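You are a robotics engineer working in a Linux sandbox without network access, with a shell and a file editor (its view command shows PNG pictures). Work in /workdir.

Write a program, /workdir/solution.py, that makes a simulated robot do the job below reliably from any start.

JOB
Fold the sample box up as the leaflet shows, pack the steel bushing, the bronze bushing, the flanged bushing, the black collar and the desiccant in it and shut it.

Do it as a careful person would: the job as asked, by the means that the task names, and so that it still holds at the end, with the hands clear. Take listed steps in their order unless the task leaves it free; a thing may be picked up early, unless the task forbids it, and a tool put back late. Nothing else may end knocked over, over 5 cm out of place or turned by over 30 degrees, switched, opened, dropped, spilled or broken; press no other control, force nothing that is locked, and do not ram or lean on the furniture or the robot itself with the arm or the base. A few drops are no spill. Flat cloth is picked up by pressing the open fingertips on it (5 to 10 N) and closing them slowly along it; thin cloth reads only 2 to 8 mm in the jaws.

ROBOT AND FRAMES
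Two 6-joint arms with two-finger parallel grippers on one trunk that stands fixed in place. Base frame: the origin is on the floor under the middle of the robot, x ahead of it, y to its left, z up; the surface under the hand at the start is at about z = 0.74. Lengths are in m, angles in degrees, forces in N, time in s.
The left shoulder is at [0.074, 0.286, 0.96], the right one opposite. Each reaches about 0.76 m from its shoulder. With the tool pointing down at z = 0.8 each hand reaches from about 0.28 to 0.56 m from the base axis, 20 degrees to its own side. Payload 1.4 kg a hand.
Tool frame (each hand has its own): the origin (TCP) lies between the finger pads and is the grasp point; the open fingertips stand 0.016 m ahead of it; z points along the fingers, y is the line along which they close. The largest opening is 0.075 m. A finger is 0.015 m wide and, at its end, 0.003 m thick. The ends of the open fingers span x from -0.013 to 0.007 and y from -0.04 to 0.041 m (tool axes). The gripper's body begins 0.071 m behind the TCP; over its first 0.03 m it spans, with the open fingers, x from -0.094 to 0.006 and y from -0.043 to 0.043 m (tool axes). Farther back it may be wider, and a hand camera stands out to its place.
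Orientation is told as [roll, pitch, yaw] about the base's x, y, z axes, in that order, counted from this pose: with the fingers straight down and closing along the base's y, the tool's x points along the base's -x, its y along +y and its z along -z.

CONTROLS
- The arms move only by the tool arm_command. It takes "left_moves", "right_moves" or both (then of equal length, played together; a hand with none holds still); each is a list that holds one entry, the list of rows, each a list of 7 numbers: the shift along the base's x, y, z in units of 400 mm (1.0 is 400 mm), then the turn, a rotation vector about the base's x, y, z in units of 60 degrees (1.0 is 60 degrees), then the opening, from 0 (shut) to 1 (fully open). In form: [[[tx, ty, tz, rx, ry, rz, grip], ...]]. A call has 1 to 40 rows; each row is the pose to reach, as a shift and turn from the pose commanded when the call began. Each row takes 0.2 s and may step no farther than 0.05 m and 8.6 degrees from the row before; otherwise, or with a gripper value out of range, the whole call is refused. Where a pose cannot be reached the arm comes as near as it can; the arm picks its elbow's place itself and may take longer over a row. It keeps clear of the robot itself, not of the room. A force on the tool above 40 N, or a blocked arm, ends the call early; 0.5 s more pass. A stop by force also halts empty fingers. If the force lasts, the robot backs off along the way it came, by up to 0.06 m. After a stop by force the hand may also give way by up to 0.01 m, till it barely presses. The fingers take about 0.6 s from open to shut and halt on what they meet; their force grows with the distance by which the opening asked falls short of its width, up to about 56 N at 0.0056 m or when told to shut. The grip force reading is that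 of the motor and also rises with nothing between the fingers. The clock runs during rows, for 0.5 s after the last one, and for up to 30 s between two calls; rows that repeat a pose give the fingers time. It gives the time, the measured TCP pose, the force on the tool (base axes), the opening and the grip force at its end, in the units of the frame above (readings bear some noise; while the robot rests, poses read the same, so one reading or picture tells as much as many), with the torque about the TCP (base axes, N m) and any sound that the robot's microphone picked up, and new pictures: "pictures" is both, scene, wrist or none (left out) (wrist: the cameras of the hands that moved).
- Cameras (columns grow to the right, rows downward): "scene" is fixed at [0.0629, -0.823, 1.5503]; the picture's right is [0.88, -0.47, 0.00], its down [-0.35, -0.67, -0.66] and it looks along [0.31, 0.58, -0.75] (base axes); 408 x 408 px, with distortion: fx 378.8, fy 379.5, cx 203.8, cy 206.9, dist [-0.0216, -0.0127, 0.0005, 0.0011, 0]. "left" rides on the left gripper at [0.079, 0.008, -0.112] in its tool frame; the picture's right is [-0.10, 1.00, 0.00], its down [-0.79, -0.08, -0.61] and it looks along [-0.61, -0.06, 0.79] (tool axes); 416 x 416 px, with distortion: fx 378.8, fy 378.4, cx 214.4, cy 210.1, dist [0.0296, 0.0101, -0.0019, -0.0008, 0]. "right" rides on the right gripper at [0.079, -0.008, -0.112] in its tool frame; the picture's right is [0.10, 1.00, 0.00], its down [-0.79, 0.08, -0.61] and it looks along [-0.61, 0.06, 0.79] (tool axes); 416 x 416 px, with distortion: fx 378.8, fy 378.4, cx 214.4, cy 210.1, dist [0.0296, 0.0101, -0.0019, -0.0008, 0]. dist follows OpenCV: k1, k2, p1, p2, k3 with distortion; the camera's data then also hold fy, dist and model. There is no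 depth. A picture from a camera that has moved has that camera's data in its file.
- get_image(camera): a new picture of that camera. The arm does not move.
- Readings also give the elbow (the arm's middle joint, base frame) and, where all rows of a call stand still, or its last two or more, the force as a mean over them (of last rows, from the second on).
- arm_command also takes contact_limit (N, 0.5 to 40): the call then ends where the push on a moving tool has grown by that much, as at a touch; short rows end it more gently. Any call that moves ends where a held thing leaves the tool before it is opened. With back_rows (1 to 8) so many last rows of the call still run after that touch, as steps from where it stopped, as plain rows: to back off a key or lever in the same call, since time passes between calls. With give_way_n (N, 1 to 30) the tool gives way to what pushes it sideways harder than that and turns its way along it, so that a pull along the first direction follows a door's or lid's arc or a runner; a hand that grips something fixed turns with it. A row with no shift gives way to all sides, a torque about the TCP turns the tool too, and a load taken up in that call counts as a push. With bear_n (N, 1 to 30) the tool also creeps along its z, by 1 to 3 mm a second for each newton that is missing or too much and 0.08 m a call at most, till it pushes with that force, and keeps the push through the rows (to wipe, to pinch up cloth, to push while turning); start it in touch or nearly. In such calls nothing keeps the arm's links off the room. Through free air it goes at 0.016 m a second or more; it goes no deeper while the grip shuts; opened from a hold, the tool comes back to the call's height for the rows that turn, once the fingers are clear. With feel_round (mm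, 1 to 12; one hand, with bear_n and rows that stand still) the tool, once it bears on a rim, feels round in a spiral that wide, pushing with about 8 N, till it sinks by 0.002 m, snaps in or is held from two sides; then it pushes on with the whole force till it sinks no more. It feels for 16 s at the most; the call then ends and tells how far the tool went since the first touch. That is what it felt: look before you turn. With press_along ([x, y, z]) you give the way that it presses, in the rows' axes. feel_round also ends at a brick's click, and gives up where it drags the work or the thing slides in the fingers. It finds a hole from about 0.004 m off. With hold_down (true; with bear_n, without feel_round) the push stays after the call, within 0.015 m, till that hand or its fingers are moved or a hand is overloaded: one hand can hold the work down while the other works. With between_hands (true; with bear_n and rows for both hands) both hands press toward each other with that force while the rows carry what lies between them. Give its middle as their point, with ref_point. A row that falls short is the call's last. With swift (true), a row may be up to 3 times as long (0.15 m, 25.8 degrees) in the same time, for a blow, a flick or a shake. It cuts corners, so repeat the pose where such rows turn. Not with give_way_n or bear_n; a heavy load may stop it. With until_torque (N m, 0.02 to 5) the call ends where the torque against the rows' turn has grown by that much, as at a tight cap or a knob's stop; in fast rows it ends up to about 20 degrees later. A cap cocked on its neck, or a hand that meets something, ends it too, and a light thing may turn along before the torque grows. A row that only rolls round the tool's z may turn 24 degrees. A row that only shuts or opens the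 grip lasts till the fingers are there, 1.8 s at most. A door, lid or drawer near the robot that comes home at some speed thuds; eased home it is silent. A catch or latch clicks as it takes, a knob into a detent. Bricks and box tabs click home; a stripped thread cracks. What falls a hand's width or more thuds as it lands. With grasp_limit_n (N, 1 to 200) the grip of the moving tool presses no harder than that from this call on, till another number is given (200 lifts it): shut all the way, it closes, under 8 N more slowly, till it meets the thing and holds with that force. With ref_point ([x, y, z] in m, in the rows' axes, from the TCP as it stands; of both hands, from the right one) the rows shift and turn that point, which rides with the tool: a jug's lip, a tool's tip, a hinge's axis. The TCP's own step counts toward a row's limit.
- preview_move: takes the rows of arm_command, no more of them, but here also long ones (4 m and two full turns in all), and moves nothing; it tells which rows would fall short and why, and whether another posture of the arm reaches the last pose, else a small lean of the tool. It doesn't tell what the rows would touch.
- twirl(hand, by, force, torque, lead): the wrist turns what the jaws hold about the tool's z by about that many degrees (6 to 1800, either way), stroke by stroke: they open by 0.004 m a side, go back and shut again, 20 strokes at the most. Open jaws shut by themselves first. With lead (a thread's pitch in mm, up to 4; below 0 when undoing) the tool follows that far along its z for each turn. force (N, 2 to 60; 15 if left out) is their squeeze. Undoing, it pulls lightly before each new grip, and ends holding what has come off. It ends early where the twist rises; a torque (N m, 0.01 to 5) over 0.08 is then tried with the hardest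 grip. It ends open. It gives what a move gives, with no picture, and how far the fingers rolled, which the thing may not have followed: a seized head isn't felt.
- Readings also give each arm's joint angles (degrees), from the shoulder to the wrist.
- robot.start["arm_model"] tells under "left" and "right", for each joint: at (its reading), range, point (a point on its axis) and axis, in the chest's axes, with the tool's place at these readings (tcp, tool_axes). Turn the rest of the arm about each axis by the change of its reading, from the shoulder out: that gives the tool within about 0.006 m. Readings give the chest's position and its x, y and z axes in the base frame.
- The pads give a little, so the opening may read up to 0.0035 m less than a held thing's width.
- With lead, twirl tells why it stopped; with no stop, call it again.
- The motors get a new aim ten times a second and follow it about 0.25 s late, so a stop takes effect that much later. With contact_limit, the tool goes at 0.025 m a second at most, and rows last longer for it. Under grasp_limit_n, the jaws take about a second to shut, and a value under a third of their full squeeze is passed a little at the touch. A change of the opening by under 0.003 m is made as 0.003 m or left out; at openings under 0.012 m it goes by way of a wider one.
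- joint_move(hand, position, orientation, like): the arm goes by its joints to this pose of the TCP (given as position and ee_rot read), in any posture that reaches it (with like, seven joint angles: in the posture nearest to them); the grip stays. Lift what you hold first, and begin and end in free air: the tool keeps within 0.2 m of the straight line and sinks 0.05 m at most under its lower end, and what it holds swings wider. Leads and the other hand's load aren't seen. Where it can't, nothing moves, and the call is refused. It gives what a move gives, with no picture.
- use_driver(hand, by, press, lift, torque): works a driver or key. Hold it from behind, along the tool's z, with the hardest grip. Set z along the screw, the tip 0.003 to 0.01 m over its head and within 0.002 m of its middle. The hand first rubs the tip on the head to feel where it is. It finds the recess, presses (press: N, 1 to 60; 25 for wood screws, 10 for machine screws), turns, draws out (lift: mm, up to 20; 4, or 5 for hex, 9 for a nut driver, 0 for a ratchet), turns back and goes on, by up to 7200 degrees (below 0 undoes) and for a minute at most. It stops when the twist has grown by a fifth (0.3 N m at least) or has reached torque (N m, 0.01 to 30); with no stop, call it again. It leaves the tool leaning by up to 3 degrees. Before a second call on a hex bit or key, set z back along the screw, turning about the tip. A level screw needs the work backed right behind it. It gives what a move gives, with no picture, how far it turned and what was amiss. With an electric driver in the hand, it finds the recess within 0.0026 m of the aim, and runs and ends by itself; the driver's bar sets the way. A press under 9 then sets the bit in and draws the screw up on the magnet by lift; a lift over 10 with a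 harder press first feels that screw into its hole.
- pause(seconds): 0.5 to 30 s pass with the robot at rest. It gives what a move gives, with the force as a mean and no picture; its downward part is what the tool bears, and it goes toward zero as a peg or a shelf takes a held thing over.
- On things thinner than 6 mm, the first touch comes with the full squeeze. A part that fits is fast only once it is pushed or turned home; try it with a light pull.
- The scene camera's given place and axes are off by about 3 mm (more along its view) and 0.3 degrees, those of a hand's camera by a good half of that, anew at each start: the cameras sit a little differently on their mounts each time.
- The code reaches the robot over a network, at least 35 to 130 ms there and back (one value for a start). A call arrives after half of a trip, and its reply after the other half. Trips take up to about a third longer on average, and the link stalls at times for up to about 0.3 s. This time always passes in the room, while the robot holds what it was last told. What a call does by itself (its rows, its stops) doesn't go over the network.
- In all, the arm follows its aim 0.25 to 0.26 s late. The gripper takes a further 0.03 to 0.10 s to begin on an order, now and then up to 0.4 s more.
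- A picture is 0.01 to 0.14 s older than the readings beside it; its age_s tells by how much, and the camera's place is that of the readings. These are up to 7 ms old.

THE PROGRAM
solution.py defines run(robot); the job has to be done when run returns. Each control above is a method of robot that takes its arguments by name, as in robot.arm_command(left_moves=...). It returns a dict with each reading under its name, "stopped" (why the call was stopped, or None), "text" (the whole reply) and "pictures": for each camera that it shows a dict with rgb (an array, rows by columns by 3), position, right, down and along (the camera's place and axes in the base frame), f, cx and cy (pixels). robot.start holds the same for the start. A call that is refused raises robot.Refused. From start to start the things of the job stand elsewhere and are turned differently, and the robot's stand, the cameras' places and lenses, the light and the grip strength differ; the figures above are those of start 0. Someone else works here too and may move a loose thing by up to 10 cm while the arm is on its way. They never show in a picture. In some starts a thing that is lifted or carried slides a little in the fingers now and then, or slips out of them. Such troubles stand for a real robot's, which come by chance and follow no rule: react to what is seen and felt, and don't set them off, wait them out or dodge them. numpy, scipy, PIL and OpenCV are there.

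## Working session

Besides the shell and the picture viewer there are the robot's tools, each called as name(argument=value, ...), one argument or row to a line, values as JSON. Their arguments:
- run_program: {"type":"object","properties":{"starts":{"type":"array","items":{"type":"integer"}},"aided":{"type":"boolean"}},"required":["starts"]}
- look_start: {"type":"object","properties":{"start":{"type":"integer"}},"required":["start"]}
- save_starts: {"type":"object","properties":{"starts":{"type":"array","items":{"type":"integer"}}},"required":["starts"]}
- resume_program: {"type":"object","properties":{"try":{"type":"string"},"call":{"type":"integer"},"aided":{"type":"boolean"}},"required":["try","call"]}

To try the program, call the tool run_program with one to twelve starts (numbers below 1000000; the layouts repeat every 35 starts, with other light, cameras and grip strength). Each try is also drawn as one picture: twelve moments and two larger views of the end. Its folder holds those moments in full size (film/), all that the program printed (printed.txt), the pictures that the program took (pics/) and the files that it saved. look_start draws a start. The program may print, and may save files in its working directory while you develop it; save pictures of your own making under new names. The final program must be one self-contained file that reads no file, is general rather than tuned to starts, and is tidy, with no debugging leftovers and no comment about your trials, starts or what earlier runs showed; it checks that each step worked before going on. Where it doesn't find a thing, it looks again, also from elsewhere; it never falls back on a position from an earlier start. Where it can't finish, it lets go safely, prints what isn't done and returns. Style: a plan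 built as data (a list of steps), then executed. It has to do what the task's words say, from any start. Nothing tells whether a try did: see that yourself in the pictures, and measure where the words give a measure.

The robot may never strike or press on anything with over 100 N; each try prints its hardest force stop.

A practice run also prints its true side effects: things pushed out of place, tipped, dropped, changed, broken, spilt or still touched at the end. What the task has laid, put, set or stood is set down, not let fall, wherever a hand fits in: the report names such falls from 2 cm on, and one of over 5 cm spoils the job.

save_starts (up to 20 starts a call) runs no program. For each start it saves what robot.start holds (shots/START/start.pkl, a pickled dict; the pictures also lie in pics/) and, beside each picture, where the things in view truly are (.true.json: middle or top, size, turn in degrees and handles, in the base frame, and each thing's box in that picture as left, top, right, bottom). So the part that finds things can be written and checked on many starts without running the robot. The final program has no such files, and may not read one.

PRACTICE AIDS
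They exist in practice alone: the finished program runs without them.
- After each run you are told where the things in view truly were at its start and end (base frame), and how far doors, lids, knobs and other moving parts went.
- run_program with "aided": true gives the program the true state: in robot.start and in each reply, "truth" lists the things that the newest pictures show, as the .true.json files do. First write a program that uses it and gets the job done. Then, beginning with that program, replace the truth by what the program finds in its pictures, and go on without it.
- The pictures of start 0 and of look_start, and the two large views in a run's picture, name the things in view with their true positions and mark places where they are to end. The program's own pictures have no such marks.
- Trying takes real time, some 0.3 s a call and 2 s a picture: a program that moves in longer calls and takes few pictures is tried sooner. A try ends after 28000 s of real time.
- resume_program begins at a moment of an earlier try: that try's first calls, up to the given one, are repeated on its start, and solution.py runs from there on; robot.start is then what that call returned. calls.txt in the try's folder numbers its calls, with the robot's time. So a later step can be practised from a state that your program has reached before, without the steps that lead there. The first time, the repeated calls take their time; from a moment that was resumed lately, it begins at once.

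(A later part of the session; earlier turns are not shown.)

run_program(
  starts=[14,15,16,17,20,21,23,24],
  aided=true,
)

```text
start 14: the program ran to its end; ended at 2789 s after 1083 calls; force stops 3, the hardest at 40 N; side effects: none; picture: runs/099_start14/film.png
truly, at the start (base frame, m): sample box middle [0.529, -0.173, 0.741], turned 165.0 degrees; steel bushing middle [0.435, 0.232, 0.75], turned 9.0 degrees; sample box inside top [0.529, -0.175, 0.743], turned 165.0 degrees; bronze bushing middle [0.37, 0.121, 0.75], turned -174.0 degrees; flanged bushing middle [0.387, -0.01, 0.75], turned -161.0 degrees; black collar middle [0.529, 0.066, 0.748], turned -67.0 degrees; desiccant middle [0.596, 0.159, 0.75], turned 77.0 degrees; sample box right side middle [0.413, -0.141, 0.741], turned to 0.0 degrees (shut 90.0, open 0.0); sample box right front ear middle [0.442, -0.038, 0.741], turned to -0.0 degrees (shut 90.0, open 0.0); sample box right back ear middle [0.386, -0.242, 0.741], turned to 0.0 degrees (shut 90.0, open 0.0); sample box right lid wing middle [0.368, -0.345, 0.741], turned to 0.0 degrees (shut 90.0, open 0.0); sample box front wall middle [0.557, -0.071, 0.741], turned to -0.0 degrees (shut 90.0, open 0.0); sample box back wall middle [0.502, -0.275, 0.741], turned to -0.0 degrees (shut 90.0, open 0.0); sample box wall top middle [0.564, -0.046, 0.741], turned to -0.0 degrees (shut 90.0, open 0.0); sample box inner wall middle [0.571, -0.02, 0.741], turned to 0.0 degrees (shut 90.0, open 0.0); sample box lid middle [0.475, -0.371, 0.741], turned to 0.0 degrees (shut 90.0, open 0.0)
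truly, at the end (base frame, m): sample box middle [0.39, -0.23, 0.741], turned 178.0 degrees; steel bushing middle [0.394, -0.206, 0.753], turned 46.0 degrees; bronze bushing middle [0.441, -0.205, 0.753], turned 143.0 degrees; flanged bushing middle [0.408, -0.26, 0.753], turned 136.0 degrees; desiccant middle [0.344, -0.204, 0.753], turned -15.0 degrees; sample box right back ear middle [0.316, -0.305, 0.765], turned to 89.8 degrees (shut 90.0, open 0.0); sample box back wall middle [0.386, -0.312, 0.765], turned to 88.8 degrees (shut 90.0, open 0.0); sample box right lid wing middle [0.297, -0.23, 0.767], turned to 87.7 degrees (shut 90.0, open 0.0); sample box lid middle [0.39, -0.236, 0.785], turned to 93.6 degrees (shut 90.0, open 0.0); sample box left back ear middle [0.457, -0.311, 0.765], turned to 89.8 degrees (shut 90.0, open 0.0); sample box right side middle [0.293, -0.226, 0.765], turned to 89.5 degrees (shut 90.0, open 0.0); sample box left lid wing middle [0.482, -0.238, 0.767], turned to 87.7 degrees (shut 90.0, open 0.0); sample box left side middle [0.486, -0.234, 0.765], turned to 89.5 degrees (shut 90.0, open 0.0); sample box wall top middle [0.393, -0.151, 0.789], turned to 88.4 degrees (shut 90.0, open 0.0); sample box front wall middle [0.393, -0.148, 0.765], turned to 89.4 degrees (shut 90.0, open 0.0)
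truly, parts that move: sample box right side turns from 90 (shut) to 0 (open) degrees: 0 at the start, 0 to 143.3 on the way, 89.5 at the end; sample box right front ear turns from 90 (shut) to 0 (open) degrees: -0 at the start, -8.9 to 138.7 on the way, 89.6 at the end; sample box right back ear turns from 90 (shut) to 0 (open) degrees: 0 at the start, -20.3 to 139.4 on the way, 89.8 at the end; sample box right lid wing turns from 90 (shut) to 0 (open) degrees: 0 at the start, 0 to 148.1 on the way, 87.7 at the end; sample box front wall turns from 90 (shut) to 0 (open) degrees: -0 at the start, -1.1 to 90.6 on the way, 89.4 at the end; sample box back wall turns from 90 (shut) to 0 (open) degrees: -0 at the start, -0.7 to 90.4 on the way, 88.8 at the end; sample box wall top turns from 90 (shut) to 0 (open) degrees: -0 at the start, -0 to 90 on the way, 88.4 at the end; sample box inner wall turns from 90 (shut) to 0 (open) degrees: 0 at the start, -0.9 to 123.3 on the way, 90.7 at the end
t2789 cpu75 |390 -230 -2.4 0| fr=89 top=88 in=91 bk=89 lid=94 fl=86 ns=90 nfe=90 nbe=90 nw=88 fs=90 ffe=90 fbe=90 fw=88

start 15: the program ran to its end; ended at 2995 s after 1137 calls; force stops 1, the hardest at 40 N; side effects: none; picture: runs/099_start15/film.png
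truly, at the start (base frame, m): sample box middle [0.491, -0.295, 0.741], turned -167.0 degrees; steel bushing middle [0.58, 0.079, 0.75], turned -155.0 degrees; sample box inside top [0.491, -0.296, 0.743], turned -167.0 degrees; bronze bushing middle [0.476, 0.153, 0.75], turned 168.0 degrees; flanged bushing middle [0.598, 0.161, 0.75], turned 44.0 degrees; black collar middle [0.391, 0.211, 0.748], turned 35.0 degrees; desiccant middle [0.405, 0.057, 0.75], turned 128.0 degrees; sample box right front ear middle [0.35, -0.216, 0.741], turned to -0.0 degrees (shut 90.0, open 0.0); sample box inner wall middle [0.456, -0.14, 0.741], turned to 0.0 degrees (shut 90.0, open 0.0); sample box wall top middle [0.462, -0.166, 0.741], turned to -0.0 degrees (shut 90.0, open 0.0); sample box front wall middle [0.468, -0.192, 0.741], turned to -0.0 degrees (shut 90.0, open 0.0); sample box right side middle [0.373, -0.321, 0.741], turned to 0.0 degrees (shut 90.0, open 0.0); sample box left front ear middle [0.584, -0.164, 0.741], turned to -0.0 degrees (shut 90.0, open 0.0); sample box right back ear middle [0.396, -0.423, 0.741], turned to 0.0 degrees (shut 90.0, open 0.0); sample box left side middle [0.608, -0.269, 0.741], turned to 0.0 degrees (shut 90.0, open 0.0); sample box back wall middle [0.514, -0.398, 0.741], turned to -0.0 degrees (shut 90.0, open 0.0)
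truly, at the end (base frame, m): sample box middle [0.414, -0.229, 0.741], turned 175.0 degrees; steel bushing middle [0.419, -0.203, 0.753], turned 133.0 degrees; sample box inside top [0.414, -0.231, 0.743], turned 175.0 degrees; bronze bushing middle [0.472, -0.212, 0.753], turned 164.0 degrees; flanged bushing middle [0.44, -0.262, 0.753], turned -21.0 degrees; black collar middle [0.382, -0.258, 0.751], turned -59.0 degrees; sample box right back ear middle [0.337, -0.301, 0.765], turned to 89.4 degrees (shut 90.0, open 0.0); sample box back wall middle [0.407, -0.311, 0.765], turned to 87.8 degrees (shut 90.0, open 0.0); sample box right lid wing middle [0.321, -0.226, 0.768], turned to 87.7 degrees (shut 90.0, open 0.0); sample box right side middle [0.317, -0.221, 0.765], turned to 89.5 degrees (shut 90.0, open 0.0); sample box lid middle [0.413, -0.236, 0.786], turned to 93.9 degrees (shut 90.0, open 0.0); sample box left side middle [0.51, -0.237, 0.765], turned to 89.5 degrees (shut 90.0, open 0.0); sample box wall top middle [0.42, -0.151, 0.789], turned to 85.4 degrees (shut 90.0, open 0.0); sample box inner wall middle [0.42, -0.154, 0.766], turned to 93.7 degrees (shut 90.0, open 0.0); sample box front wall middle [0.42, -0.147, 0.765], turned to 89.4 degrees (shut 90.0, open 0.0)
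truly, parts that move: sample box right front ear turns from 90 (shut) to 0 (open) degrees: -0 at the start, -14.4 to 139.4 on the way, 89.6 at the end; sample box inner wall turns from 90 (shut) to 0 (open) degrees: 0 at the start, -1 to 123.3 on the way, 93.7 at the end; sample box wall top turns from 90 (shut) to 0 (open) degrees: -0 at the start, -0 to 89.7 on the way, 85.4 at the end; sample box front wall turns from 90 (shut) to 0 (open) degrees: -0 at the start, -1.4 to 90.6 on the way, 89.4 at the end; sample box right side turns from 90 (shut) to 0 (open) degrees: 0 at the start, 0 to 141.4 on the way, 89.5 at the end; sample box left front ear turns from 90 (shut) to 0 (open) degrees: -0 at the start, -17.8 to 138.8 on the way, 89.9 at the end; sample box right back ear turns from 90 (shut) to 0 (open) degrees: 0 at the start, -14.3 to 139 on the way, 89.4 at the end; sample box left side turns from 90 (shut) to 0 (open) degrees: 0 at the start, 0 to 144 on the way, 89.5 at the end
t2994 cpu87 |414 -229 -4.8 0| fr=89 top=85 in=94 bk=88 lid=94 fl=86 ns=90 nfe=90 nbe=89 nw=88 fs=90 ffe=90 fbe=89 fw=88

start 16: the program ran to its end; ended at 2764 s after 1049 calls; force stops 1, the hardest at 40 N; side effects: none; picture: runs/099_start16/film.png
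truly, at the start (base frame, m): sample box middle [0.337, -0.189, 0.741], turned 179.0 degrees; steel bushing middle [0.428, 0.284, 0.75], turned -171.0 degrees; sample box inside top [0.337, -0.19, 0.743], turned 179.0 degrees; bronze bushing middle [0.444, 0.173, 0.75], turned 56.0 degrees; flanged bushing middle [0.572, 0.204, 0.75], turned -171.0 degrees; black collar middle [0.274, 0.129, 0.748], turned -134.0 degrees; desiccant middle [0.453, 0.041, 0.75], turned 62.0 degrees; sample box right front ear middle [0.219, -0.078, 0.741], turned to -0.0 degrees (shut 90.0, open 0.0); sample box front wall middle [0.339, -0.083, 0.741], turned to -0.0 degrees (shut 90.0, open 0.0); sample box wall top middle [0.34, -0.056, 0.741], turned to -0.0 degrees (shut 90.0, open 0.0); sample box inner wall middle [0.34, -0.03, 0.741], turned to 0.0 degrees (shut 90.0, open 0.0); sample box right side middle [0.217, -0.186, 0.741], turned to 0.0 degrees (shut 90.0, open 0.0); sample box left front ear middle [0.459, -0.084, 0.741], turned to -0.0 degrees (shut 90.0, open 0.0); sample box right back ear middle [0.215, -0.291, 0.741], turned to 0.0 degrees (shut 90.0, open 0.0); sample box left side middle [0.457, -0.191, 0.741], turned to 0.0 degrees (shut 90.0, open 0.0); sample box back wall middle [0.334, -0.294, 0.741], turned to -0.0 degrees (shut 90.0, open 0.0)
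truly, at the end (base frame, m): sample box middle [0.4, -0.231, 0.741], turned 177.0 degrees; steel bushing middle [0.403, -0.206, 0.753], turned 95.0 degrees; flanged bushing middle [0.423, -0.262, 0.753], turned 1.0 degrees; sample box right back ear middle [0.326, -0.306, 0.765], turned to 89.5 degrees (shut 90.0, open 0.0); sample box back wall middle [0.396, -0.313, 0.765], turned to 88.8 degrees (shut 90.0, open 0.0); sample box right lid wing middle [0.307, -0.23, 0.767], turned to 87.8 degrees (shut 90.0, open 0.0); sample box lid middle [0.4, -0.237, 0.785], turned to 93.7 degrees (shut 90.0, open 0.0); sample box right side middle [0.304, -0.226, 0.765], turned to 89.8 degrees (shut 90.0, open 0.0); sample box left side middle [0.497, -0.235, 0.765], turned to 89.8 degrees (shut 90.0, open 0.0); sample box wall top middle [0.404, -0.152, 0.788], turned to 94.8 degrees (shut 90.0, open 0.0); sample box inner wall middle [0.404, -0.156, 0.765], turned to 84.3 degrees (shut 90.0, open 0.0); sample box front wall middle [0.404, -0.149, 0.765], turned to 89.4 degrees (shut 90.0, open 0.0); leaflet middle [0.683, -0.305, 0.873], turned -94.0 degrees
truly, parts that move: sample box right front ear turns from 90 (shut) to 0 (open) degrees: -0 at the start, -20.9 to 138.8 on the way, 89.6 at the end; sample box front wall turns from 90 (shut) to 0 (open) degrees: -0 at the start, -0.3 to 90.7 on the way, 89.4 at the end; sample box wall top turns from 90 (shut) to 0 (open) degrees: -0 at the start, -0.1 to 128 on the way, 94.8 at the end; sample box inner wall turns from 90 (shut) to 0 (open) degrees: 0 at the start, -1.1 to 110 on the way, 84.3 at the end; sample box right side turns from 90 (shut) to 0 (open) degrees: 0 at the start, 0 to 143.5 on the way, 89.8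 at the end; sample box left front ear turns from 90 (shut) to 0 (open) degrees: -0 at the start, -25 to 138.6 on the way, 89.6 at the end; sample box right back ear turns from 90 (shut) to 0 (open) degrees: 0 at the start, -20.9 to 138 on the way, 89.5 at the end; sample box left side turns from 90 (shut) to 0 (open) degrees: 0 at the start, 0 to 146.6 on the way, 89.8 at the end
t2764 cpu74 |400 -231 -2.7 0| fr=89 top=95 in=84 bk=89 lid=94 fl=86 ns=90 nfe=90 nbe=90 nw=88 fs=90 ffe=90 fbe=90 fw=88

start 17: the program ran to its end; ended at 3008 s after 1147 calls; force stops 1, the hardest at 40 N; side effects: none; picture: runs/099_start17/film.png
truly, at the start (base frame, m): sample box middle [0.482, -0.277, 0.741], turned -157.0 degrees; steel bushing middle [0.32, 0.025, 0.75], turned 15.0 degrees; sample box inside top [0.482, -0.278, 0.743], turned -157.0 degrees; bronze bushing middle [0.538, 0.007, 0.75], turned 103.0 degrees; flanged bushing middle [0.574, 0.187, 0.75], turned -104.0 degrees; black collar middle [0.65, 0.0, 0.748], turned -51.0 degrees; sample box right front ear middle [0.329, -0.225, 0.741], turned to -0.0 degrees (shut 90.0, open 0.0); sample box inner wall middle [0.419, -0.131, 0.741], turned to 0.0 degrees (shut 90.0, open 0.0); sample box wall top middle [0.43, -0.155, 0.741], turned to -0.0 degrees (shut 90.0, open 0.0); sample box front wall middle [0.44, -0.18, 0.741], turned to -0.0 degrees (shut 90.0, open 0.0); sample box right side middle [0.371, -0.324, 0.741], turned to 0.0 degrees (shut 90.0, open 0.0); sample box left front ear middle [0.55, -0.131, 0.741], turned to -0.0 degrees (shut 90.0, open 0.0); sample box left side middle [0.592, -0.23, 0.741], turned to 0.0 degrees (shut 90.0, open 0.0); sample box right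 back ear middle [0.412, -0.42, 0.741], turned to 0.0 degrees (shut 90.0, open 0.0); sample box back wall middle [0.523, -0.374, 0.741], turned to -0.0 degrees (shut 90.0, open 0.0); sample box left back ear middle [0.633, -0.326, 0.741], turned to 0.0 degrees (shut 90.0, open 0.0)
truly, at the end (base frame, m): sample box middle [0.412, -0.229, 0.741], turned 179.0 degrees; steel bushing middle [0.415, -0.204, 0.753], turned -39.0 degrees; flanged bushing middle [0.44, -0.263, 0.753], turned 72.0 degrees; desiccant middle [0.362, -0.205, 0.753], turned -57.0 degrees; sample box right back ear middle [0.34, -0.307, 0.765], turned to 89.5 degrees (shut 90.0, open 0.0); sample box back wall middle [0.41, -0.311, 0.765], turned to 88.6 degrees (shut 90.0, open 0.0); sample box right lid wing middle [0.319, -0.232, 0.767], turned to 87.7 degrees (shut 90.0, open 0.0); sample box right side middle [0.315, -0.228, 0.765], turned to 89.5 degrees (shut 90.0, open 0.0); sample box lid middle [0.412, -0.235, 0.785], turned to 93.8 degrees (shut 90.0, open 0.0); sample box wall top middle [0.413, -0.151, 0.789], turned to 90.3 degrees (shut 90.0, open 0.0); sample box left side middle [0.508, -0.231, 0.765], turned to 89.5 degrees (shut 90.0, open 0.0); sample box inner wall middle [0.413, -0.155, 0.765], turned to 88.9 degrees (shut 90.0, open 0.0); sample box front wall middle [0.413, -0.147, 0.765], turned to 89.4 degrees (shut 90.0, open 0.0)
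truly, parts that move: sample box right front ear turns from 90 (shut) to 0 (open) degrees: -0 at the start, -22.5 to 139.6 on the way, 89.6 at the end; sample box inner wall turns from 90 (shut) to 0 (open) degrees: 0 at the start, -0.8 to 110 on the way, 88.9 at the end; sample box wall top turns from 90 (shut) to 0 (open) degrees: -0 at the start, -0.1 to 91.5 on the way, 90.3 at the end; sample box front wall turns from 90 (shut) to 0 (open) degrees: -0 at the start, -0.4 to 90.7 on the way, 89.4 at the end; sample box right side turns from 90 (shut) to 0 (open) degrees: 0 at the start, 0 to 144.1 on the way, 89.5 at the end; sample box left front ear turns from 90 (shut) to 0 (open) degrees: -0 at the start, -24.4 to 138.4 on the way, 89.6 at the end; sample box left side turns from 90 (shut) to 0 (open) degrees: 0 at the start, 0 to 146.4 on the way, 89.5 at the end; sample box right back ear turns from 90 (shut) to 0 (open) degrees: 0 at the start, -22.5 to 137.6 on the way, 89.5 at the end
23: row 1 (row 1: the arm can't take that pose from this posture; short by 0.0 m and 4.0 degre
t3007 cpu90 |412 -229 -1.0 0| fr=89 top=90 in=89 bk=89 lid=94 fl=86 ns=90 nfe=90 nbe=90 nw=88 fs=90 ffe=90 fbe=90 fw=88

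start 20: the program ran to its end; ended at 2976 s after 1149 calls; force stops 1, the hardest at 40 N; side effects: none; picture: runs/099_start20/film.png
truly, at the start (base frame, m): sample box middle [0.46, -0.153, 0.741], turned -176.0 degrees; steel bushing middle [0.611, 0.099, 0.75], turned 146.0 degrees; sample box inside top [0.46, -0.155, 0.743], turned -176.0 degrees; bronze bushing middle [0.511, 0.14, 0.75], turned 70.0 degrees; flanged bushing middle [0.377, 0.09, 0.75], turned -8.0 degrees; black collar middle [0.595, 0.229, 0.748], turned -148.0 degrees; desiccant middle [0.718, 0.209, 0.75], turned 60.0 degrees; sample box right front ear middle [0.333, -0.054, 0.741], turned to -0.0 degrees (shut 90.0, open 0.0); sample box right side middle [0.34, -0.161, 0.741], turned to 0.0 degrees (shut 90.0, open 0.0); sample box front wall middle [0.453, -0.048, 0.741], turned to -0.0 degrees (shut 90.0, open 0.0); sample box wall top middle [0.451, -0.021, 0.741], turned to -0.0 degrees (shut 90.0, open 0.0); sample box inner wall middle [0.449, 0.005, 0.741], turned to 0.0 degrees (shut 90.0, open 0.0); sample box right back ear middle [0.348, -0.266, 0.741], turned to 0.0 degrees (shut 90.0, open 0.0); sample box back wall middle [0.468, -0.258, 0.741], turned to -0.0 degrees (shut 90.0, open 0.0); sample box left front ear middle [0.573, -0.037, 0.741], turned to -0.0 degrees (shut 90.0, open 0.0); sample box left side middle [0.58, -0.144, 0.741], turned to 0.0 degrees (shut 90.0, open 0.0)
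truly, at the end (base frame, m): sample box middle [0.391, -0.235, 0.741], turned -179.0 degrees; desiccant middle [0.342, -0.209, 0.753], turned -20.0 degrees; sample box right back ear middle [0.322, -0.314, 0.765], turned to 89.6 degrees (shut 90.0, open 0.0); sample box back wall middle [0.392, -0.316, 0.765], turned to 89.6 degrees (shut 90.0, open 0.0); sample box right lid wing middle [0.298, -0.239, 0.767], turned to 87.8 degrees (shut 90.0, open 0.0); sample box lid middle [0.391, -0.24, 0.785], turned to 92.8 degrees (shut 90.0, open 0.0); sample box right side middle [0.294, -0.236, 0.765], turned to 89.8 degrees (shut 90.0, open 0.0); sample box left back ear middle [0.462, -0.312, 0.765], turned to 89.6 degrees (shut 90.0, open 0.0); sample box left lid wing middle [0.483, -0.236, 0.767], turned to 87.8 degrees (shut 90.0, open 0.0); sample box wall top middle [0.389, -0.156, 0.788], turned to 94.9 degrees (shut 90.0, open 0.0); sample box left side middle [0.487, -0.233, 0.765], turned to 89.8 degrees (shut 90.0, open 0.0); sample box inner wall middle [0.389, -0.16, 0.765], turned to 84.2 degrees (shut 90.0, open 0.0); sample box front wall middle [0.389, -0.153, 0.765], turned to 89.4 degrees (shut 90.0, open 0.0)
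truly, parts that move: sample box right front ear turns from 90 (shut) to 0 (open) degrees: -0 at the start, -20.5 to 139.5 on the way, 89.6 at the end; sample box right side turns from 90 (shut) to 0 (open) degrees: 0 at the start, 0 to 143.4 on the way, 89.8 at the end; sample box front wall turns from 90 (shut) to 0 (open) degrees: -0 at the start, -0.3 to 90.5 on the way, 89.4 at the end; sample box wall top turns from 90 (shut) to 0 (open) degrees: -0 at the start, -0 to 125.5 on the way, 94.9 at the end; sample box inner wall turns from 90 (shut) to 0 (open) degrees: 0 at the start, -0.9 to 108.3 on the way, 84.2 at the end; sample box right back ear turns from 90 (shut) to 0 (open) degrees: 0 at the start, -20.5 to 138.8 on the way, 89.6 at the end; sample box back wall turns from 90 (shut) to 0 (open) degrees: -0 at the start, -0.5 to 90.5 on the way, 89.6 at the end; sample box left front ear turns from 90 (shut) to 0 (open) degrees: -0 at the start, -24.6 to 138.7 on the way, 89.6 at the end
26: the box does not look as it should
t2975 cpu87 |391 -235 1.0 0| fr=89 top=95 in=84 bk=90 lid=93 fl=87 ns=90 nfe=90 nbe=90 nw=88 fs=90 ffe=90 fbe=90 fw=88

start 21: the program ran to its end; ended at 2802 s after 1082 calls; force stops 0; side effects: none; picture: runs/099_start21/film.png
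truly, at the start (base frame, m): sample box middle [0.487, -0.2, 0.741], turned -147.0 degrees; steel bushing middle [0.583, 0.24, 0.75], turned 11.0 degrees; sample box inside top [0.488, -0.201, 0.743], turned -147.0 degrees; bronze bushing middle [0.426, 0.132, 0.75], turned 131.0 degrees; flanged bushing middle [0.671, 0.137, 0.75], turned 107.0 degrees; black collar middle [0.513, 0.091, 0.748], turned -44.0 degrees; desiccant middle [0.652, 0.06, 0.75], turned -52.0 degrees; sample box right front ear middle [0.328, -0.174, 0.741], turned to -0.0 degrees (shut 90.0, open 0.0); sample box inner wall middle [0.401, -0.066, 0.741], turned to 0.0 degrees (shut 90.0, open 0.0); sample box wall top middle [0.415, -0.088, 0.741], turned to -0.0 degrees (shut 90.0, open 0.0); sample box front wall middle [0.43, -0.111, 0.741], turned to -0.0 degrees (shut 90.0, open 0.0); sample box right side middle [0.386, -0.265, 0.741], turned to 0.0 degrees (shut 90.0, open 0.0); sample box left front ear middle [0.53, -0.044, 0.741], turned to -0.0 degrees (shut 90.0, open 0.0); sample box right back ear middle [0.442, -0.352, 0.741], turned to 0.0 degrees (shut 90.0, open 0.0); sample box left side middle [0.588, -0.135, 0.741], turned to 0.0 degrees (shut 90.0, open 0.0); sample box back wall middle [0.544, -0.288, 0.741], turned to -0.0 degrees (shut 90.0, open 0.0)
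truly, at the end (base frame, m): sample box middle [0.388, -0.226, 0.741], turned 177.0 degrees; black collar middle [0.359, -0.256, 0.751], turned -176.0 degrees; desiccant middle [0.336, -0.199, 0.753], turned -115.0 degrees; sample box right back ear middle [0.313, -0.301, 0.765], turned to 89.5 degrees (shut 90.0, open 0.0); sample box back wall middle [0.383, -0.308, 0.765], turned to 89.4 degrees (shut 90.0, open 0.0); sample box lid middle [0.387, -0.232, 0.785], turned to 93.1 degrees (shut 90.0, open 0.0); sample box left back ear middle [0.453, -0.309, 0.765], turned to 89.5 degrees (shut 90.0, open 0.0); sample box right lid wing middle [0.295, -0.225, 0.767], turned to 87.7 degrees (shut 90.0, open 0.0); sample box right side middle [0.291, -0.221, 0.765], turned to 89.5 degrees (shut 90.0, open 0.0); sample box left lid wing middle [0.48, -0.235, 0.767], turned to 87.7 degrees (shut 90.0, open 0.0); sample box left side middle [0.484, -0.232, 0.765], turned to 89.5 degrees (shut 90.0, open 0.0); sample box wall top middle [0.392, -0.148, 0.789], turned to 88.9 degrees (shut 90.0, open 0.0); sample box lid flap middle [0.391, -0.156, 0.763], turned to 87.0 degrees (shut 90.0, open 0.0); sample box front wall middle [0.392, -0.145, 0.765], turned to 89.4 degrees (shut 90.0, open 0.0)
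truly, parts that move: sample box right front ear turns from 90 (shut) to 0 (open) degrees: -0 at the start, -17.2 to 139.5 on the way, 89.6 at the end; sample box inner wall turns from 90 (shut) to 0 (open) degrees: 0 at the start, -0.6 to 122.2 on the way, 90.2 at the end; sample box wall top turns from 90 (shut) to 0 (open) degrees: -0 at the start, -0.1 to 90.8 on the way, 88.9 at the end; sample box front wall turns from 90 (shut) to 0 (open) degrees: -0 at the start, -0.7 to 90.6 on the way, 89.4 at the end; sample box right side turns from 90 (shut) to 0 (open) degrees: 0 at the start, 0 to 142.2 on the way, 89.5 at the end; sample box left front ear turns from 90 (shut) to 0 (open) degrees: -0 at the start, -25.3 to 138.8 on the way, 89.6 at the end; sample box right back ear turns from 90 (shut) to 0 (open) degrees: 0 at the start, -17.2 to 138.2 on the way, 89.5 at the end; sample box left side turns from 90 (shut) to 0 (open) degrees: 0 at the start, 0 to 146.7 on the way, 89.5 at the end
t2801 cpu81 |388 -226 -3.2 0| fr=89 top=89 in=90 bk=89 lid=93 fl=87 ns=90 nfe=90 nbe=90 nw=88 fs=90 ffe=90 fbe=90 fw=88

start 23: the program ran to its end; ended at 1892 s after 708 calls; force stops 1, the hardest at 40 N; side effects: ship box front is still touched; picture: runs/099_start23/film.png
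truly, at the start (base frame, m): sample box middle [0.421, -0.213, 0.741], turned -176.0 degrees; steel bushing middle [0.528, 0.021, 0.75], turned -137.0 degrees; sample box inside top [0.421, -0.215, 0.743], turned -176.0 degrees; bronze bushing middle [0.587, 0.095, 0.75], turned -80.0 degrees; flanged bushing middle [0.492, 0.191, 0.75], turned -173.0 degrees; black collar middle [0.334, 0.13, 0.748], turned 145.0 degrees; desiccant middle [0.367, 0.018, 0.75], turned 110.0 degrees; sample box right front ear middle [0.294, -0.114, 0.741], turned to -0.0 degrees (shut 90.0, open 0.0); sample box right side middle [0.301, -0.221, 0.741], turned to 0.0 degrees (shut 90.0, open 0.0); sample box front wall middle [0.414, -0.108, 0.741], turned to -0.0 degrees (shut 90.0, open 0.0); sample box wall top middle [0.412, -0.081, 0.741], turned to -0.0 degrees (shut 90.0, open 0.0); sample box inner wall middle [0.411, -0.055, 0.741], turned to 0.0 degrees (shut 90.0, open 0.0); sample box right back ear middle [0.308, -0.326, 0.741], turned to 0.0 degrees (shut 90.0, open 0.0); sample box back wall middle [0.428, -0.318, 0.741], turned to -0.0 degrees (shut 90.0, open 0.0); sample box left front ear middle [0.534, -0.098, 0.741], turned to -0.0 degrees (shut 90.0, open 0.0); sample box left side middle [0.541, -0.205, 0.741], turned to 0.0 degrees (shut 90.0, open 0.0)
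truly, at the end (base frame, m): sample box middle [0.436, -0.22, 0.741], turned -173.0 degrees; steel bushing middle [0.528, 0.021, 0.75], turned -137.0 degrees; sample box inside top [0.437, -0.221, 0.743], turned -173.0 degrees; bronze bushing middle [0.587, 0.095, 0.75], turned -80.0 degrees; flanged bushing middle [0.492, 0.191, 0.75], turned -173.0 degrees; desiccant middle [0.367, 0.018, 0.75], turned 110.0 degrees; sample box inner wall middle [0.427, -0.146, 0.765], turned to 85.1 degrees (shut 90.0, open 0.0); sample box wall top middle [0.427, -0.142, 0.788], turned to 94.1 degrees (shut 90.0, open 0.0); sample box right side middle [0.341, -0.231, 0.765], turned to 89.7 degrees (shut 90.0, open 0.0); sample box right back ear middle [0.377, -0.31, 0.765], turned to 80.3 degrees (shut 90.0, open 0.0); sample box left side middle [0.532, -0.208, 0.765], turned to 89.8 degrees (shut 90.0, open 0.0); sample box back wall middle [0.449, -0.324, 0.741], turned to 0.0 degrees (shut 90.0, open 0.0); sample box left back ear middle [0.516, -0.293, 0.765], turned to 80.7 degrees (shut 90.0, open 0.0); sample box right lid wing middle [0.353, -0.44, 0.742], turned to 0.2 degrees (shut 90.0, open 0.0); sample box lid middle [0.461, -0.423, 0.741], turned to -0.0 degrees (shut 90.0, open 0.0); sample box lid flap middle [0.473, -0.518, 0.742], turned to 0.0 degrees (shut 90.0, open 0.0)
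truly, parts that move: sample box right front ear turns from 90 (shut) to 0 (open) degrees: -0 at the start, -18.8 to 139 on the way, 89.6 at the end; sample box right side turns from 90 (shut) to 0 (open) degrees: 0 at the start, 0 to 142.7 on the way, 89.7 at the end; sample box front wall turns from 90 (shut) to 0 (open) degrees: -0 at the start, -0.4 to 90.5 on the way, 89.4 at the end; sample box wall top turns from 90 (shut) to 0 (open) degrees: -0 at the start, -0.1 to 122.5 on the way, 94.1 at the end; sample box inner wall turns from 90 (shut) to 0 (open) degrees: 0 at the start, -0.9 to 109.2 on the way, 85.1 at the end; sample box right back ear turns from 90 (shut) to 0 (open) degrees: 0 at the start, -18.8 to 137.8 on the way, 80.3 at the end; sample box back wall turns from 90 (shut) to 0 (open) degrees: -0 at the start, -0.9 to 2 on the way, 0 at the end; sample box left front ear turns from 90 (shut) to 0 (open) degrees: -0 at the start, -23 to 137.7 on the way, 89.6 at the end
14: row 1 (row 1: the arm would meet the other arm; short by 0.006 m and 1.0 degrees)
14: row 2 (row 2: the arm would meet the other arm; short by 0.009 m and 2.0 degrees)
FAILED 14 roll in and lock the inner wall
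t1891 cpu52 |436 -220 6.9 0| fr=89 top=94 in=85 ns=90 nfe=90 nbe=80 fs=90 ffe=90 fbe=81

start 24: the program ran to its end; ended at 126 s after 57 calls; force stops 0; side effects: none; picture: runs/099_start24/film.png
truly, at the start (base frame, m): sample box middle [0.437, -0.227, 0.741], turned 150.0 degrees; steel bushing middle [0.334, 0.055, 0.75], turned 20.0 degrees; sample box inside top [0.437, -0.229, 0.743], turned 150.0 degrees; bronze bushing middle [0.424, 0.124, 0.75], turned -102.0 degrees; flanged bushing middle [0.434, 0.053, 0.75], turned -96.0 degrees; black collar middle [0.525, 0.004, 0.748], turned 130.0 degrees; desiccant middle [0.617, 0.064, 0.75], turned -141.0 degrees; sample box right back ear middle [0.281, -0.259, 0.741], turned to 0.0 degrees (shut 90.0, open 0.0); sample box back wall middle [0.385, -0.319, 0.741], turned to -0.0 degrees (shut 90.0, open 0.0); sample box right side middle [0.333, -0.168, 0.741], turned to 0.0 degrees (shut 90.0, open 0.0); sample box right lid wing middle [0.239, -0.354, 0.741], turned to 0.0 degrees (shut 90.0, open 0.0); sample box lid middle [0.336, -0.406, 0.741], turned to 0.0 degrees (shut 90.0, open 0.0); sample box right front ear middle [0.387, -0.075, 0.741], turned to -0.0 degrees (shut 90.0, open 0.0); sample box front wall middle [0.49, -0.136, 0.741], turned to -0.0 degrees (shut 90.0, open 0.0); sample box left back ear middle [0.49, -0.378, 0.741], turned to 0.0 degrees (shut 90.0, open 0.0); sample box left side middle [0.542, -0.287, 0.741], turned to 0.0 degrees (shut 90.0, open 0.0)
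truly, at the end (base frame, m): sample box middle [0.373, -0.28, 0.741], turned 168.0 degrees; steel bushing middle [0.334, 0.055, 0.75], turned 20.0 degrees; sample box inside top [0.372, -0.281, 0.743], turned 168.0 degrees; bronze bushing middle [0.424, 0.124, 0.75], turned -102.0 degrees; flanged bushing middle [0.434, 0.053, 0.75], turned -96.0 degrees; black collar middle [0.525, 0.004, 0.748], turned 130.0 degrees; desiccant middle [0.617, 0.064, 0.75], turned -141.0 degrees; sample box right side middle [0.255, -0.254, 0.742], turned to 0.2 degrees (shut 90.0, open 0.0); sample box right front ear middle [0.278, -0.149, 0.742], turned to 0.0 degrees (shut 90.0, open 0.0); sample box right back ear middle [0.233, -0.356, 0.742], turned to 0.2 degrees (shut 90.0, open 0.0); sample box back wall middle [0.35, -0.383, 0.741], turned to 0.0 degrees (shut 90.0, open 0.0); sample box lid middle [0.329, -0.48, 0.741], turned to -0.0 degrees (shut 90.0, open 0.0); sample box right lid wing middle [0.221, -0.46, 0.742], turned to 0.2 degrees (shut 90.0, open 0.0); sample box lid flap middle [0.308, -0.574, 0.741], turned to -0.0 degrees (shut 90.0, open 0.0); sample box front wall middle [0.395, -0.177, 0.742], turned to 0.0 degrees (shut 90.0, open 0.0); sample box left lid wing middle [0.436, -0.507, 0.742], turned to 0.1 degrees (shut 90.0, open 0.0)
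truly, parts that move: sample box right back ear turns from 90 (shut) to 0 (open) degrees: 0 at the start, 0 to 0.2 on the way, 0.2 at the end; sample box back wall turns from 90 (shut) to 0 (open) degrees: -0 at the start, -0 to -0 on the way, 0 at the end; sample box right side turns from 90 (shut) to 0 (open) degrees: 0 at the start, 0 to 0.2 on the way, 0.2 at the end; sample box right lid wing turns from 90 (shut) to 0 (open) degrees: 0 at the start, 0 to 0.2 on the way, 0.2 at the end; sample box lid turns from 90 (shut) to 0 (open) degrees: 0 at the start, 0 to 0 on the way, -0 at the end; sample box right front ear turns from 90 (shut) to 0 (open) degrees: -0 at the start, -0 to -0 on the way, 0 at the end; sample box front wall turns from 90 (shut) to 0 (open) degrees: -0 at the start, -0 to -0 on the way, 0 at the end; sample box left back ear turns from 90 (shut) to 0 (open) degrees: 0 at the start, 0 to 0.3 on the way, 0.3 at the end
4: row 24 (row 24: the arm would meet the other arm; short by 0.014 m and 0.0 degrees)
4: row 1 (row 1: the arm would meet the other arm; short by 0.008 m and 1.0 degrees)
4: row 1 (row 1: the arm would meet the other arm; short by 0.008 m and 1.0 degrees)
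FAILED 4 calibrate the left hand
t125 cpu6 |373 -280 -12.4 0|
```

```bash
cd /workdir; tail -12 runs/099_start24/log.txt | cut -c1-200; tail -8 runs/099_start24/trace.txt | cut -c1-150; tail -8 runs/099_start24/calls.txt | cut -c1-200; echo; grep -A40 "^ *[0-9]* 14 roll" runs/099_start23/log.txt | cut -c1-200; echo; grep -B3 -A3 TROUBLE runs/099_start17/log.txt runs/099_start20/log.txt | cut -c1-230; grep -h "cut" runs/099_start*/log.txt | grep -v "held thing" | cut -c1-170
```

```text
  89   see#2 s1 mis0.06  d0,1,-0.2
 108   see#3 r2 mis0.01  d-1,0,0.1
 110 4 calibrate the left hand call 50 
 120   cut ['telling_views', 'view_from', 'travel'] row 24 (row 24: the arm would meet the other arm; short by 0.014 m and 0.0 degrees)
 120   TROUBLE row 24 (row 24: the arm would meet the other arm; short by 0.014 m and 0.0 degrees)
 121   cut ['let_go', 'park', 'travel'] row 1 (row 1: the arm would meet the other arm; short by 0.008 m and 1.0 degrees)
 123   cut ['telling_views', 'view_from', 'travel'] row 1 (row 1: the arm would meet the other arm; short by 0.008 m and 1.0 degrees)
 123   TROUBLE row 1 (row 1: the arm would meet the other arm; short by 0.008 m and 1.0 degrees)
 123   cut ['let_go', 'park', 'travel'] row 1 (row 1: the arm would meet the other arm; short by 0.008 m and 1.0 degrees)
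 125   cut ['telling_views', 'view_from', 'travel'] row 1 (row 1: the arm would meet the other arm; short by 0.008 m and 1.0 degrees)
 125   TROUBLE row 1 (row 1: the arm would meet the other arm; short by 0.008 m and 1.0 degrees)
 125   cut ['let_go', 'park', 'travel'] row 1 (row 1: the arm would meet the other arm; short by 0.008 m and 1.0 degrees)
48 109 r view_from:888/travel:297 [ -18 -260  102] w75.0 g0 [ 3 -3 -1] |373 -280 -12.3 0| 
51 115 r park:856/travel:297 [ -42 -150  208] w75.0 g0 [-2 -1 -2] |373 -280 -12.3 0| 
52 121 l view_from:888/travel:297 [-211   25  148] w75.0 g0 [ 0 10 -1] |373 -280 -12.4 0| 
53 122 l park:856/travel:295 [-211   25  148] w75.0 g0 [ 0  9 -2] |373 -280 -12.4 0| 
54 123 l view_from:888/travel:295 [-211   25  148] w75.0 g0 [ 0  8 -1] |373 -280 -12.4 0| 
55 124 l park:856/travel:295 [-211   25  148] w75.0 g0 [ 1 10 -1] |373 -280 -12.4 0| 
56 125 l view_from:888/travel:295 [-211   25  148] w75.0 g0 [ 0  8 -2] |373 -280 -12.4 0| 
57 126 l park:856/travel:295 [-211   25  148] w75.0 g0 [ 0  9 -1] |373 -280 -12.4 0| 
50 110.0 s pause
51 115.0 s arm_command
52 120.9 s arm_command
53 121.7 s arm_command
54 123.0 s arm_command
55 123.8 s arm_command
56 125.1 s arm_command
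57 125.8 s arm_command

1551 14 roll in and lock the inner wall call 540 
1562   see#64 r1 mis0.03  d-1,-2,0.1
1584   see#65 r2 mis0.02  d-2,0,-0.1 at 428,-226,0 fr=35~1/35 top=50~2/73 in=32~2/6 fs=87~1/88
1591   see#66 r1 mis0.01  d-1,0,-0.2
1608   see#67 r1 mis0.01  d-1,0,0.2
1629   see#68 r2 mis0.02  d-2,0,0.2 at 426,-226,1 fr=34~1/34 top=50~2/73 in=32~2/6 ns=86~1/86 fs=86~1/87
1635   see#69 r1 mis0.00  d-1,0,0.4
1688   heard click, click
1710   cut ['lock_front', 'seat_tabs', 'persist'] row 1 (row 1: the arm would meet the other arm; short by 0.012 m and 1.0 degrees)
1711   cut ['lock_front', 'seat_tabs', 'persist'] row 1 (row 1: the arm would meet the other arm; short by 0.006 m and 1.0 degrees)
1711   TROUBLE row 1 (row 1: the arm would meet the other arm; short by 0.006 m and 1.0 degrees)
1712   cut ['attempt', 'let_go', 'persist'] row 1 (row 1: the arm would meet the other arm; short by 0.01 m and 1.0 degrees)
1713   cut ['attempt', 'let_go', 'persist'] row 1 (row 1: the arm would meet the other arm; short by 0.009 m and 2.0 degrees)
1717   cut ['let_go', 'park', 'travel'] row 3 (row 3: the arm would meet the other arm; short by 0.011 m and 0.0 degrees)
1744   see#70 r3 mis0.01  d-3,-24,0.0 at 427,-227,1 fr=49~2/90 top=47~3/95 in=62~4/85 ns=86~1/90 nfe=84~2/90 fs=87~1/90 ffe=84~2/90
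1749   see#71 r1 mis0.00  d-2,-24,0.0
1772   see#72 r2 mis0.06  d1,-24,-0.1 at 429,-204,0 fr=42~2/90 top=47~3/95 in=61~3/85 nfe=84~2/90 fs=90~1/90 ffe=84~2/90
1778   see#73 r1 mis0.01  d1,-23,-0.0
1796   see#74 r1 mis0.03  d-2,-23,-0.2
1810   see#75 r2 mis0.03  d0,-31,-0.2 at 430,-204,0 fr=35~3/90 top=49~3/95 in=60~3/85 ns=89~1/90 nfe=84~3/90 fs=90~1/90 ffe=84~2/90
1816   see#76 r1 mis0.01  d0,-31,-0.2
1878   cut ['lock_front', 'seat_tabs', 'persist'] row 2 (row 2: the arm would meet the other arm; short by 0.004 m and 1.0 degrees)
1879   cut ['lock_front', 'seat_tabs', 'persist'] row 2 (row 2: the arm would meet the other arm; short by 0.009 m and 2.0 degrees)
1879   TROUBLE row 2 (row 2: the arm would meet the other arm; short by 0.009 m and 2.0 degrees)
1881   cut ['attempt', 'let_go', 'persist'] row 1 (row 1: the arm would meet the other arm; short by 0.008 m and 2.0 degrees)
1882   cut ['attempt', 'let_go', 'persist'] row 1 (row 1: the arm would meet the other arm; short by 0.005 m and 1.0 degrees)
1882   cut ['attempt', 'let_go', 'persist'] row 1 (row 1: the arm would meet the other arm; short by 0.011 m and 1.0 degrees)
1883   cut ['attempt', 'let_go', 'persist'] row 1 (row 1: the arm would meet the other arm; short by 0.008 m and 1.0 degrees)
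1884   cut ['let_go', 'park', 'travel'] row 1 (row 1: the arm would meet the other arm; short by 0.04 m and 1.0 degrees)

runs/099_start17/log.txt-2711   part#118 l black 7,-5 moved 15
runs/099_start17/log.txt-2716   part#119 l black 7,-4 moved 0
runs/099_start17/log.txt-2736   cut ['f', 'pack', 'carry'] row 1 (row 1: the arm can't take that pose from this posture; short by 0.0 m and 4.0 degrees)
runs/099_start17/log.txt:2736   TROUBLE row 1 (row 1: the arm can't take that pose from this posture; short by 0.0 m and 4.0 degrees)
runs/099_start17/log.txt-2762   see#120 r3 mis0.02  d-2,-2,0.7
runs/099_start17/log.txt-2776   parts#121 r3 steel:0,-1 bronz:-3,-1 flang:0,-2 black:- desic:-
runs/099_start17/log.txt-2792   parts#122 l1 black:- desic:-1,-4
--
runs/099_start20/log.txt-2812 26 shut the lid call 1078 
runs/099_start20/log.txt-2820   see#125 r2 mis0.11 REJECT d-2,-1,-0.5
runs/099_start20/log.txt-2834   see#126 r3 mis0.38 REJECT d-29,-19,45.3 at 390,-235,0 top=89~3/95 in=90~3/84
runs/099_start20/log.txt:2834   TROUBLE the box does not look as it should
runs/099_start20/log.txt-2859   see#127 r3 mis0.47 REJECT d-29,-19,45.3 at 390,-235,0 top=89~3/95 in=90~3/84
runs/099_start20/log.txt-2877   see#128 r4 mis0.09  d-2,-2,0.0
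runs/099_start20/log.txt-2888   see#129 r2 mis0.02  d-2,-2,0.1
 237   cut ['fold_up', 'prise', 'persist'] stopped in row 6 (right hand): the force on the tool passed its limit at 40 N (the readings are from after the stop); the comma
 598   cut ['fold_up', 'prise', 'persist'] stopped in row 7 (right hand): the force on the tool passed its limit at 40 N (the readings are from after the stop); the comma
 635   cut ['fold_up', 'bend', 'persist'] stopped in row 8 (right hand): the force on the tool passed its limit at 40 N (the readings are from after the stop); the comman
 727   cut ['fold_up', 'sweep', 'persist'] stopped in row 23 (right hand): the force on the tool passed its limit at 40 N (the readings are from after the stop); the comm
1679   cut ['fold_up', 'prise', 'persist'] stopped in row 2 (right hand): the force on the tool passed its limit at 40 N (the readings are from after the stop); the comma
 593   cut ['fold_up', 'bend', 'persist'] stopped in row 8 (right hand): the force on the tool passed its limit at 40 N (the readings are from after the stop); the comman
2736   cut ['f', 'pack', 'carry'] row 1 (row 1: the arm can't take that pose from this posture; short by 0.0 m and 4.0 degrees)
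 638   cut ['fold_up', 'bend', 'persist'] stopped in row 8 (right hand): the force on the tool passed its limit at 40 N (the readings are from after the stop); the comman
 728   cut ['fold_up', 'bend', 'persist'] stopped in row 7 (right hand): the force on the tool passed its limit at 40 N (the readings are from after the stop); the comman
1710   cut ['lock_front', 'seat_tabs', 'persist'] row 1 (row 1: the arm would meet the other arm; short by 0.012 m and 1.0 degrees)
1711   cut ['lock_front', 'seat_tabs', 'persist'] row 1 (row 1: the arm would meet the other arm; short by 0.006 m and 1.0 degrees)
1712   cut ['attempt', 'let_go', 'persist'] row 1 (row 1: the arm would meet the other arm; short by 0.01 m and 1.0 degrees)
1713   cut ['attempt', 'let_go', 'persist'] row 1 (row 1: the arm would meet the other arm; short by 0.009 m and 2.0 degrees)
1717   cut ['let_go', 'park', 'travel'] row 3 (row 3: the arm would meet the other arm; short by 0.011 m and 0.0 degrees)
1878   cut ['lock_front', 'seat_tabs', 'persist'] row 2 (row 2: the arm would meet the other arm; short by 0.004 m and 1.0 degrees)
1879   cut ['lock_front', 'seat_tabs', 'persist'] row 2 (row 2: the arm would meet the other arm; short by 0.009 m and 2.0 degrees)
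1881   cut ['attempt', 'let_go', 'persist'] row 1 (row 1: the arm would meet the other arm; short by 0.008 m and 2.0 degrees)
1882   cut ['attempt', 'let_go', 'persist'] row 1 (row 1: the arm would meet the other arm; short by 0.005 m and 1.0 degrees)
1882   cut ['attempt', 'let_go', 'persist'] row 1 (row 1: the arm would meet the other arm; short by 0.011 m and 1.0 degrees)
1883   cut ['attempt', 'let_go', 'persist'] row 1 (row 1: the arm would meet the other arm; short by 0.008 m and 1.0 degrees)
1884   cut ['let_go', 'park', 'travel'] row 1 (row 1: the arm would meet the other arm; short by 0.04 m and 1.0 degrees)
 120   cut ['telling_views', 'view_from', 'travel'] row 24 (row 24: the arm would meet the other arm; short by 0.014 m and 0.0 degrees)
 121   cut ['let_go', 'park', 'travel'] row 1 (row 1: the arm would meet the other arm; short by 0.008 m and 1.0 degrees)
 123   cut ['telling_views', 'view_from', 'travel'] row 1 (row 1: the arm would meet the other arm; short by 0.008 m and 1.0 degrees)
 123   cut ['let_go', 'park', 'travel'] row 1 (row 1: the arm would meet the other arm; short by 0.008 m and 1.0 degrees)
 125   cut ['telling_views', 'view_from', 'travel'] row 1 (row 1: the arm would meet the other arm; short by 0.008 m and 1.0 degrees)
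 125   cut ['let_go', 'park', 'travel'] row 1 (row 1: the arm would meet the other arm; short by 0.008 m and 1.0 degrees)
```

```bash
cd /workdir && python3 - <<'EOF'
from PIL import Image
import glob
ims=[]
for s in (24,23):
    f=sorted(glob.glob(f'runs/099_start{s}/film/*'))
    print([x.split('/')[-1] for x in f][-4:])
    im=Image.open(f'runs/099_start{s}/film.png'); ims.append(im.crop((120,600,520,1000)))
o=Image.new('RGB',(800,400)); [o.paste(i,(400*k,0)) for k,i in enumerate(ims)]; o.save('v/a.png')
EOF
```

```text
['08_89s.png', '09_97s.png', '10_115s.png', '11_126s.png']
['08_1026s.png', '09_1273s.png', '10_1585s.png', '11_1892s.png']
```

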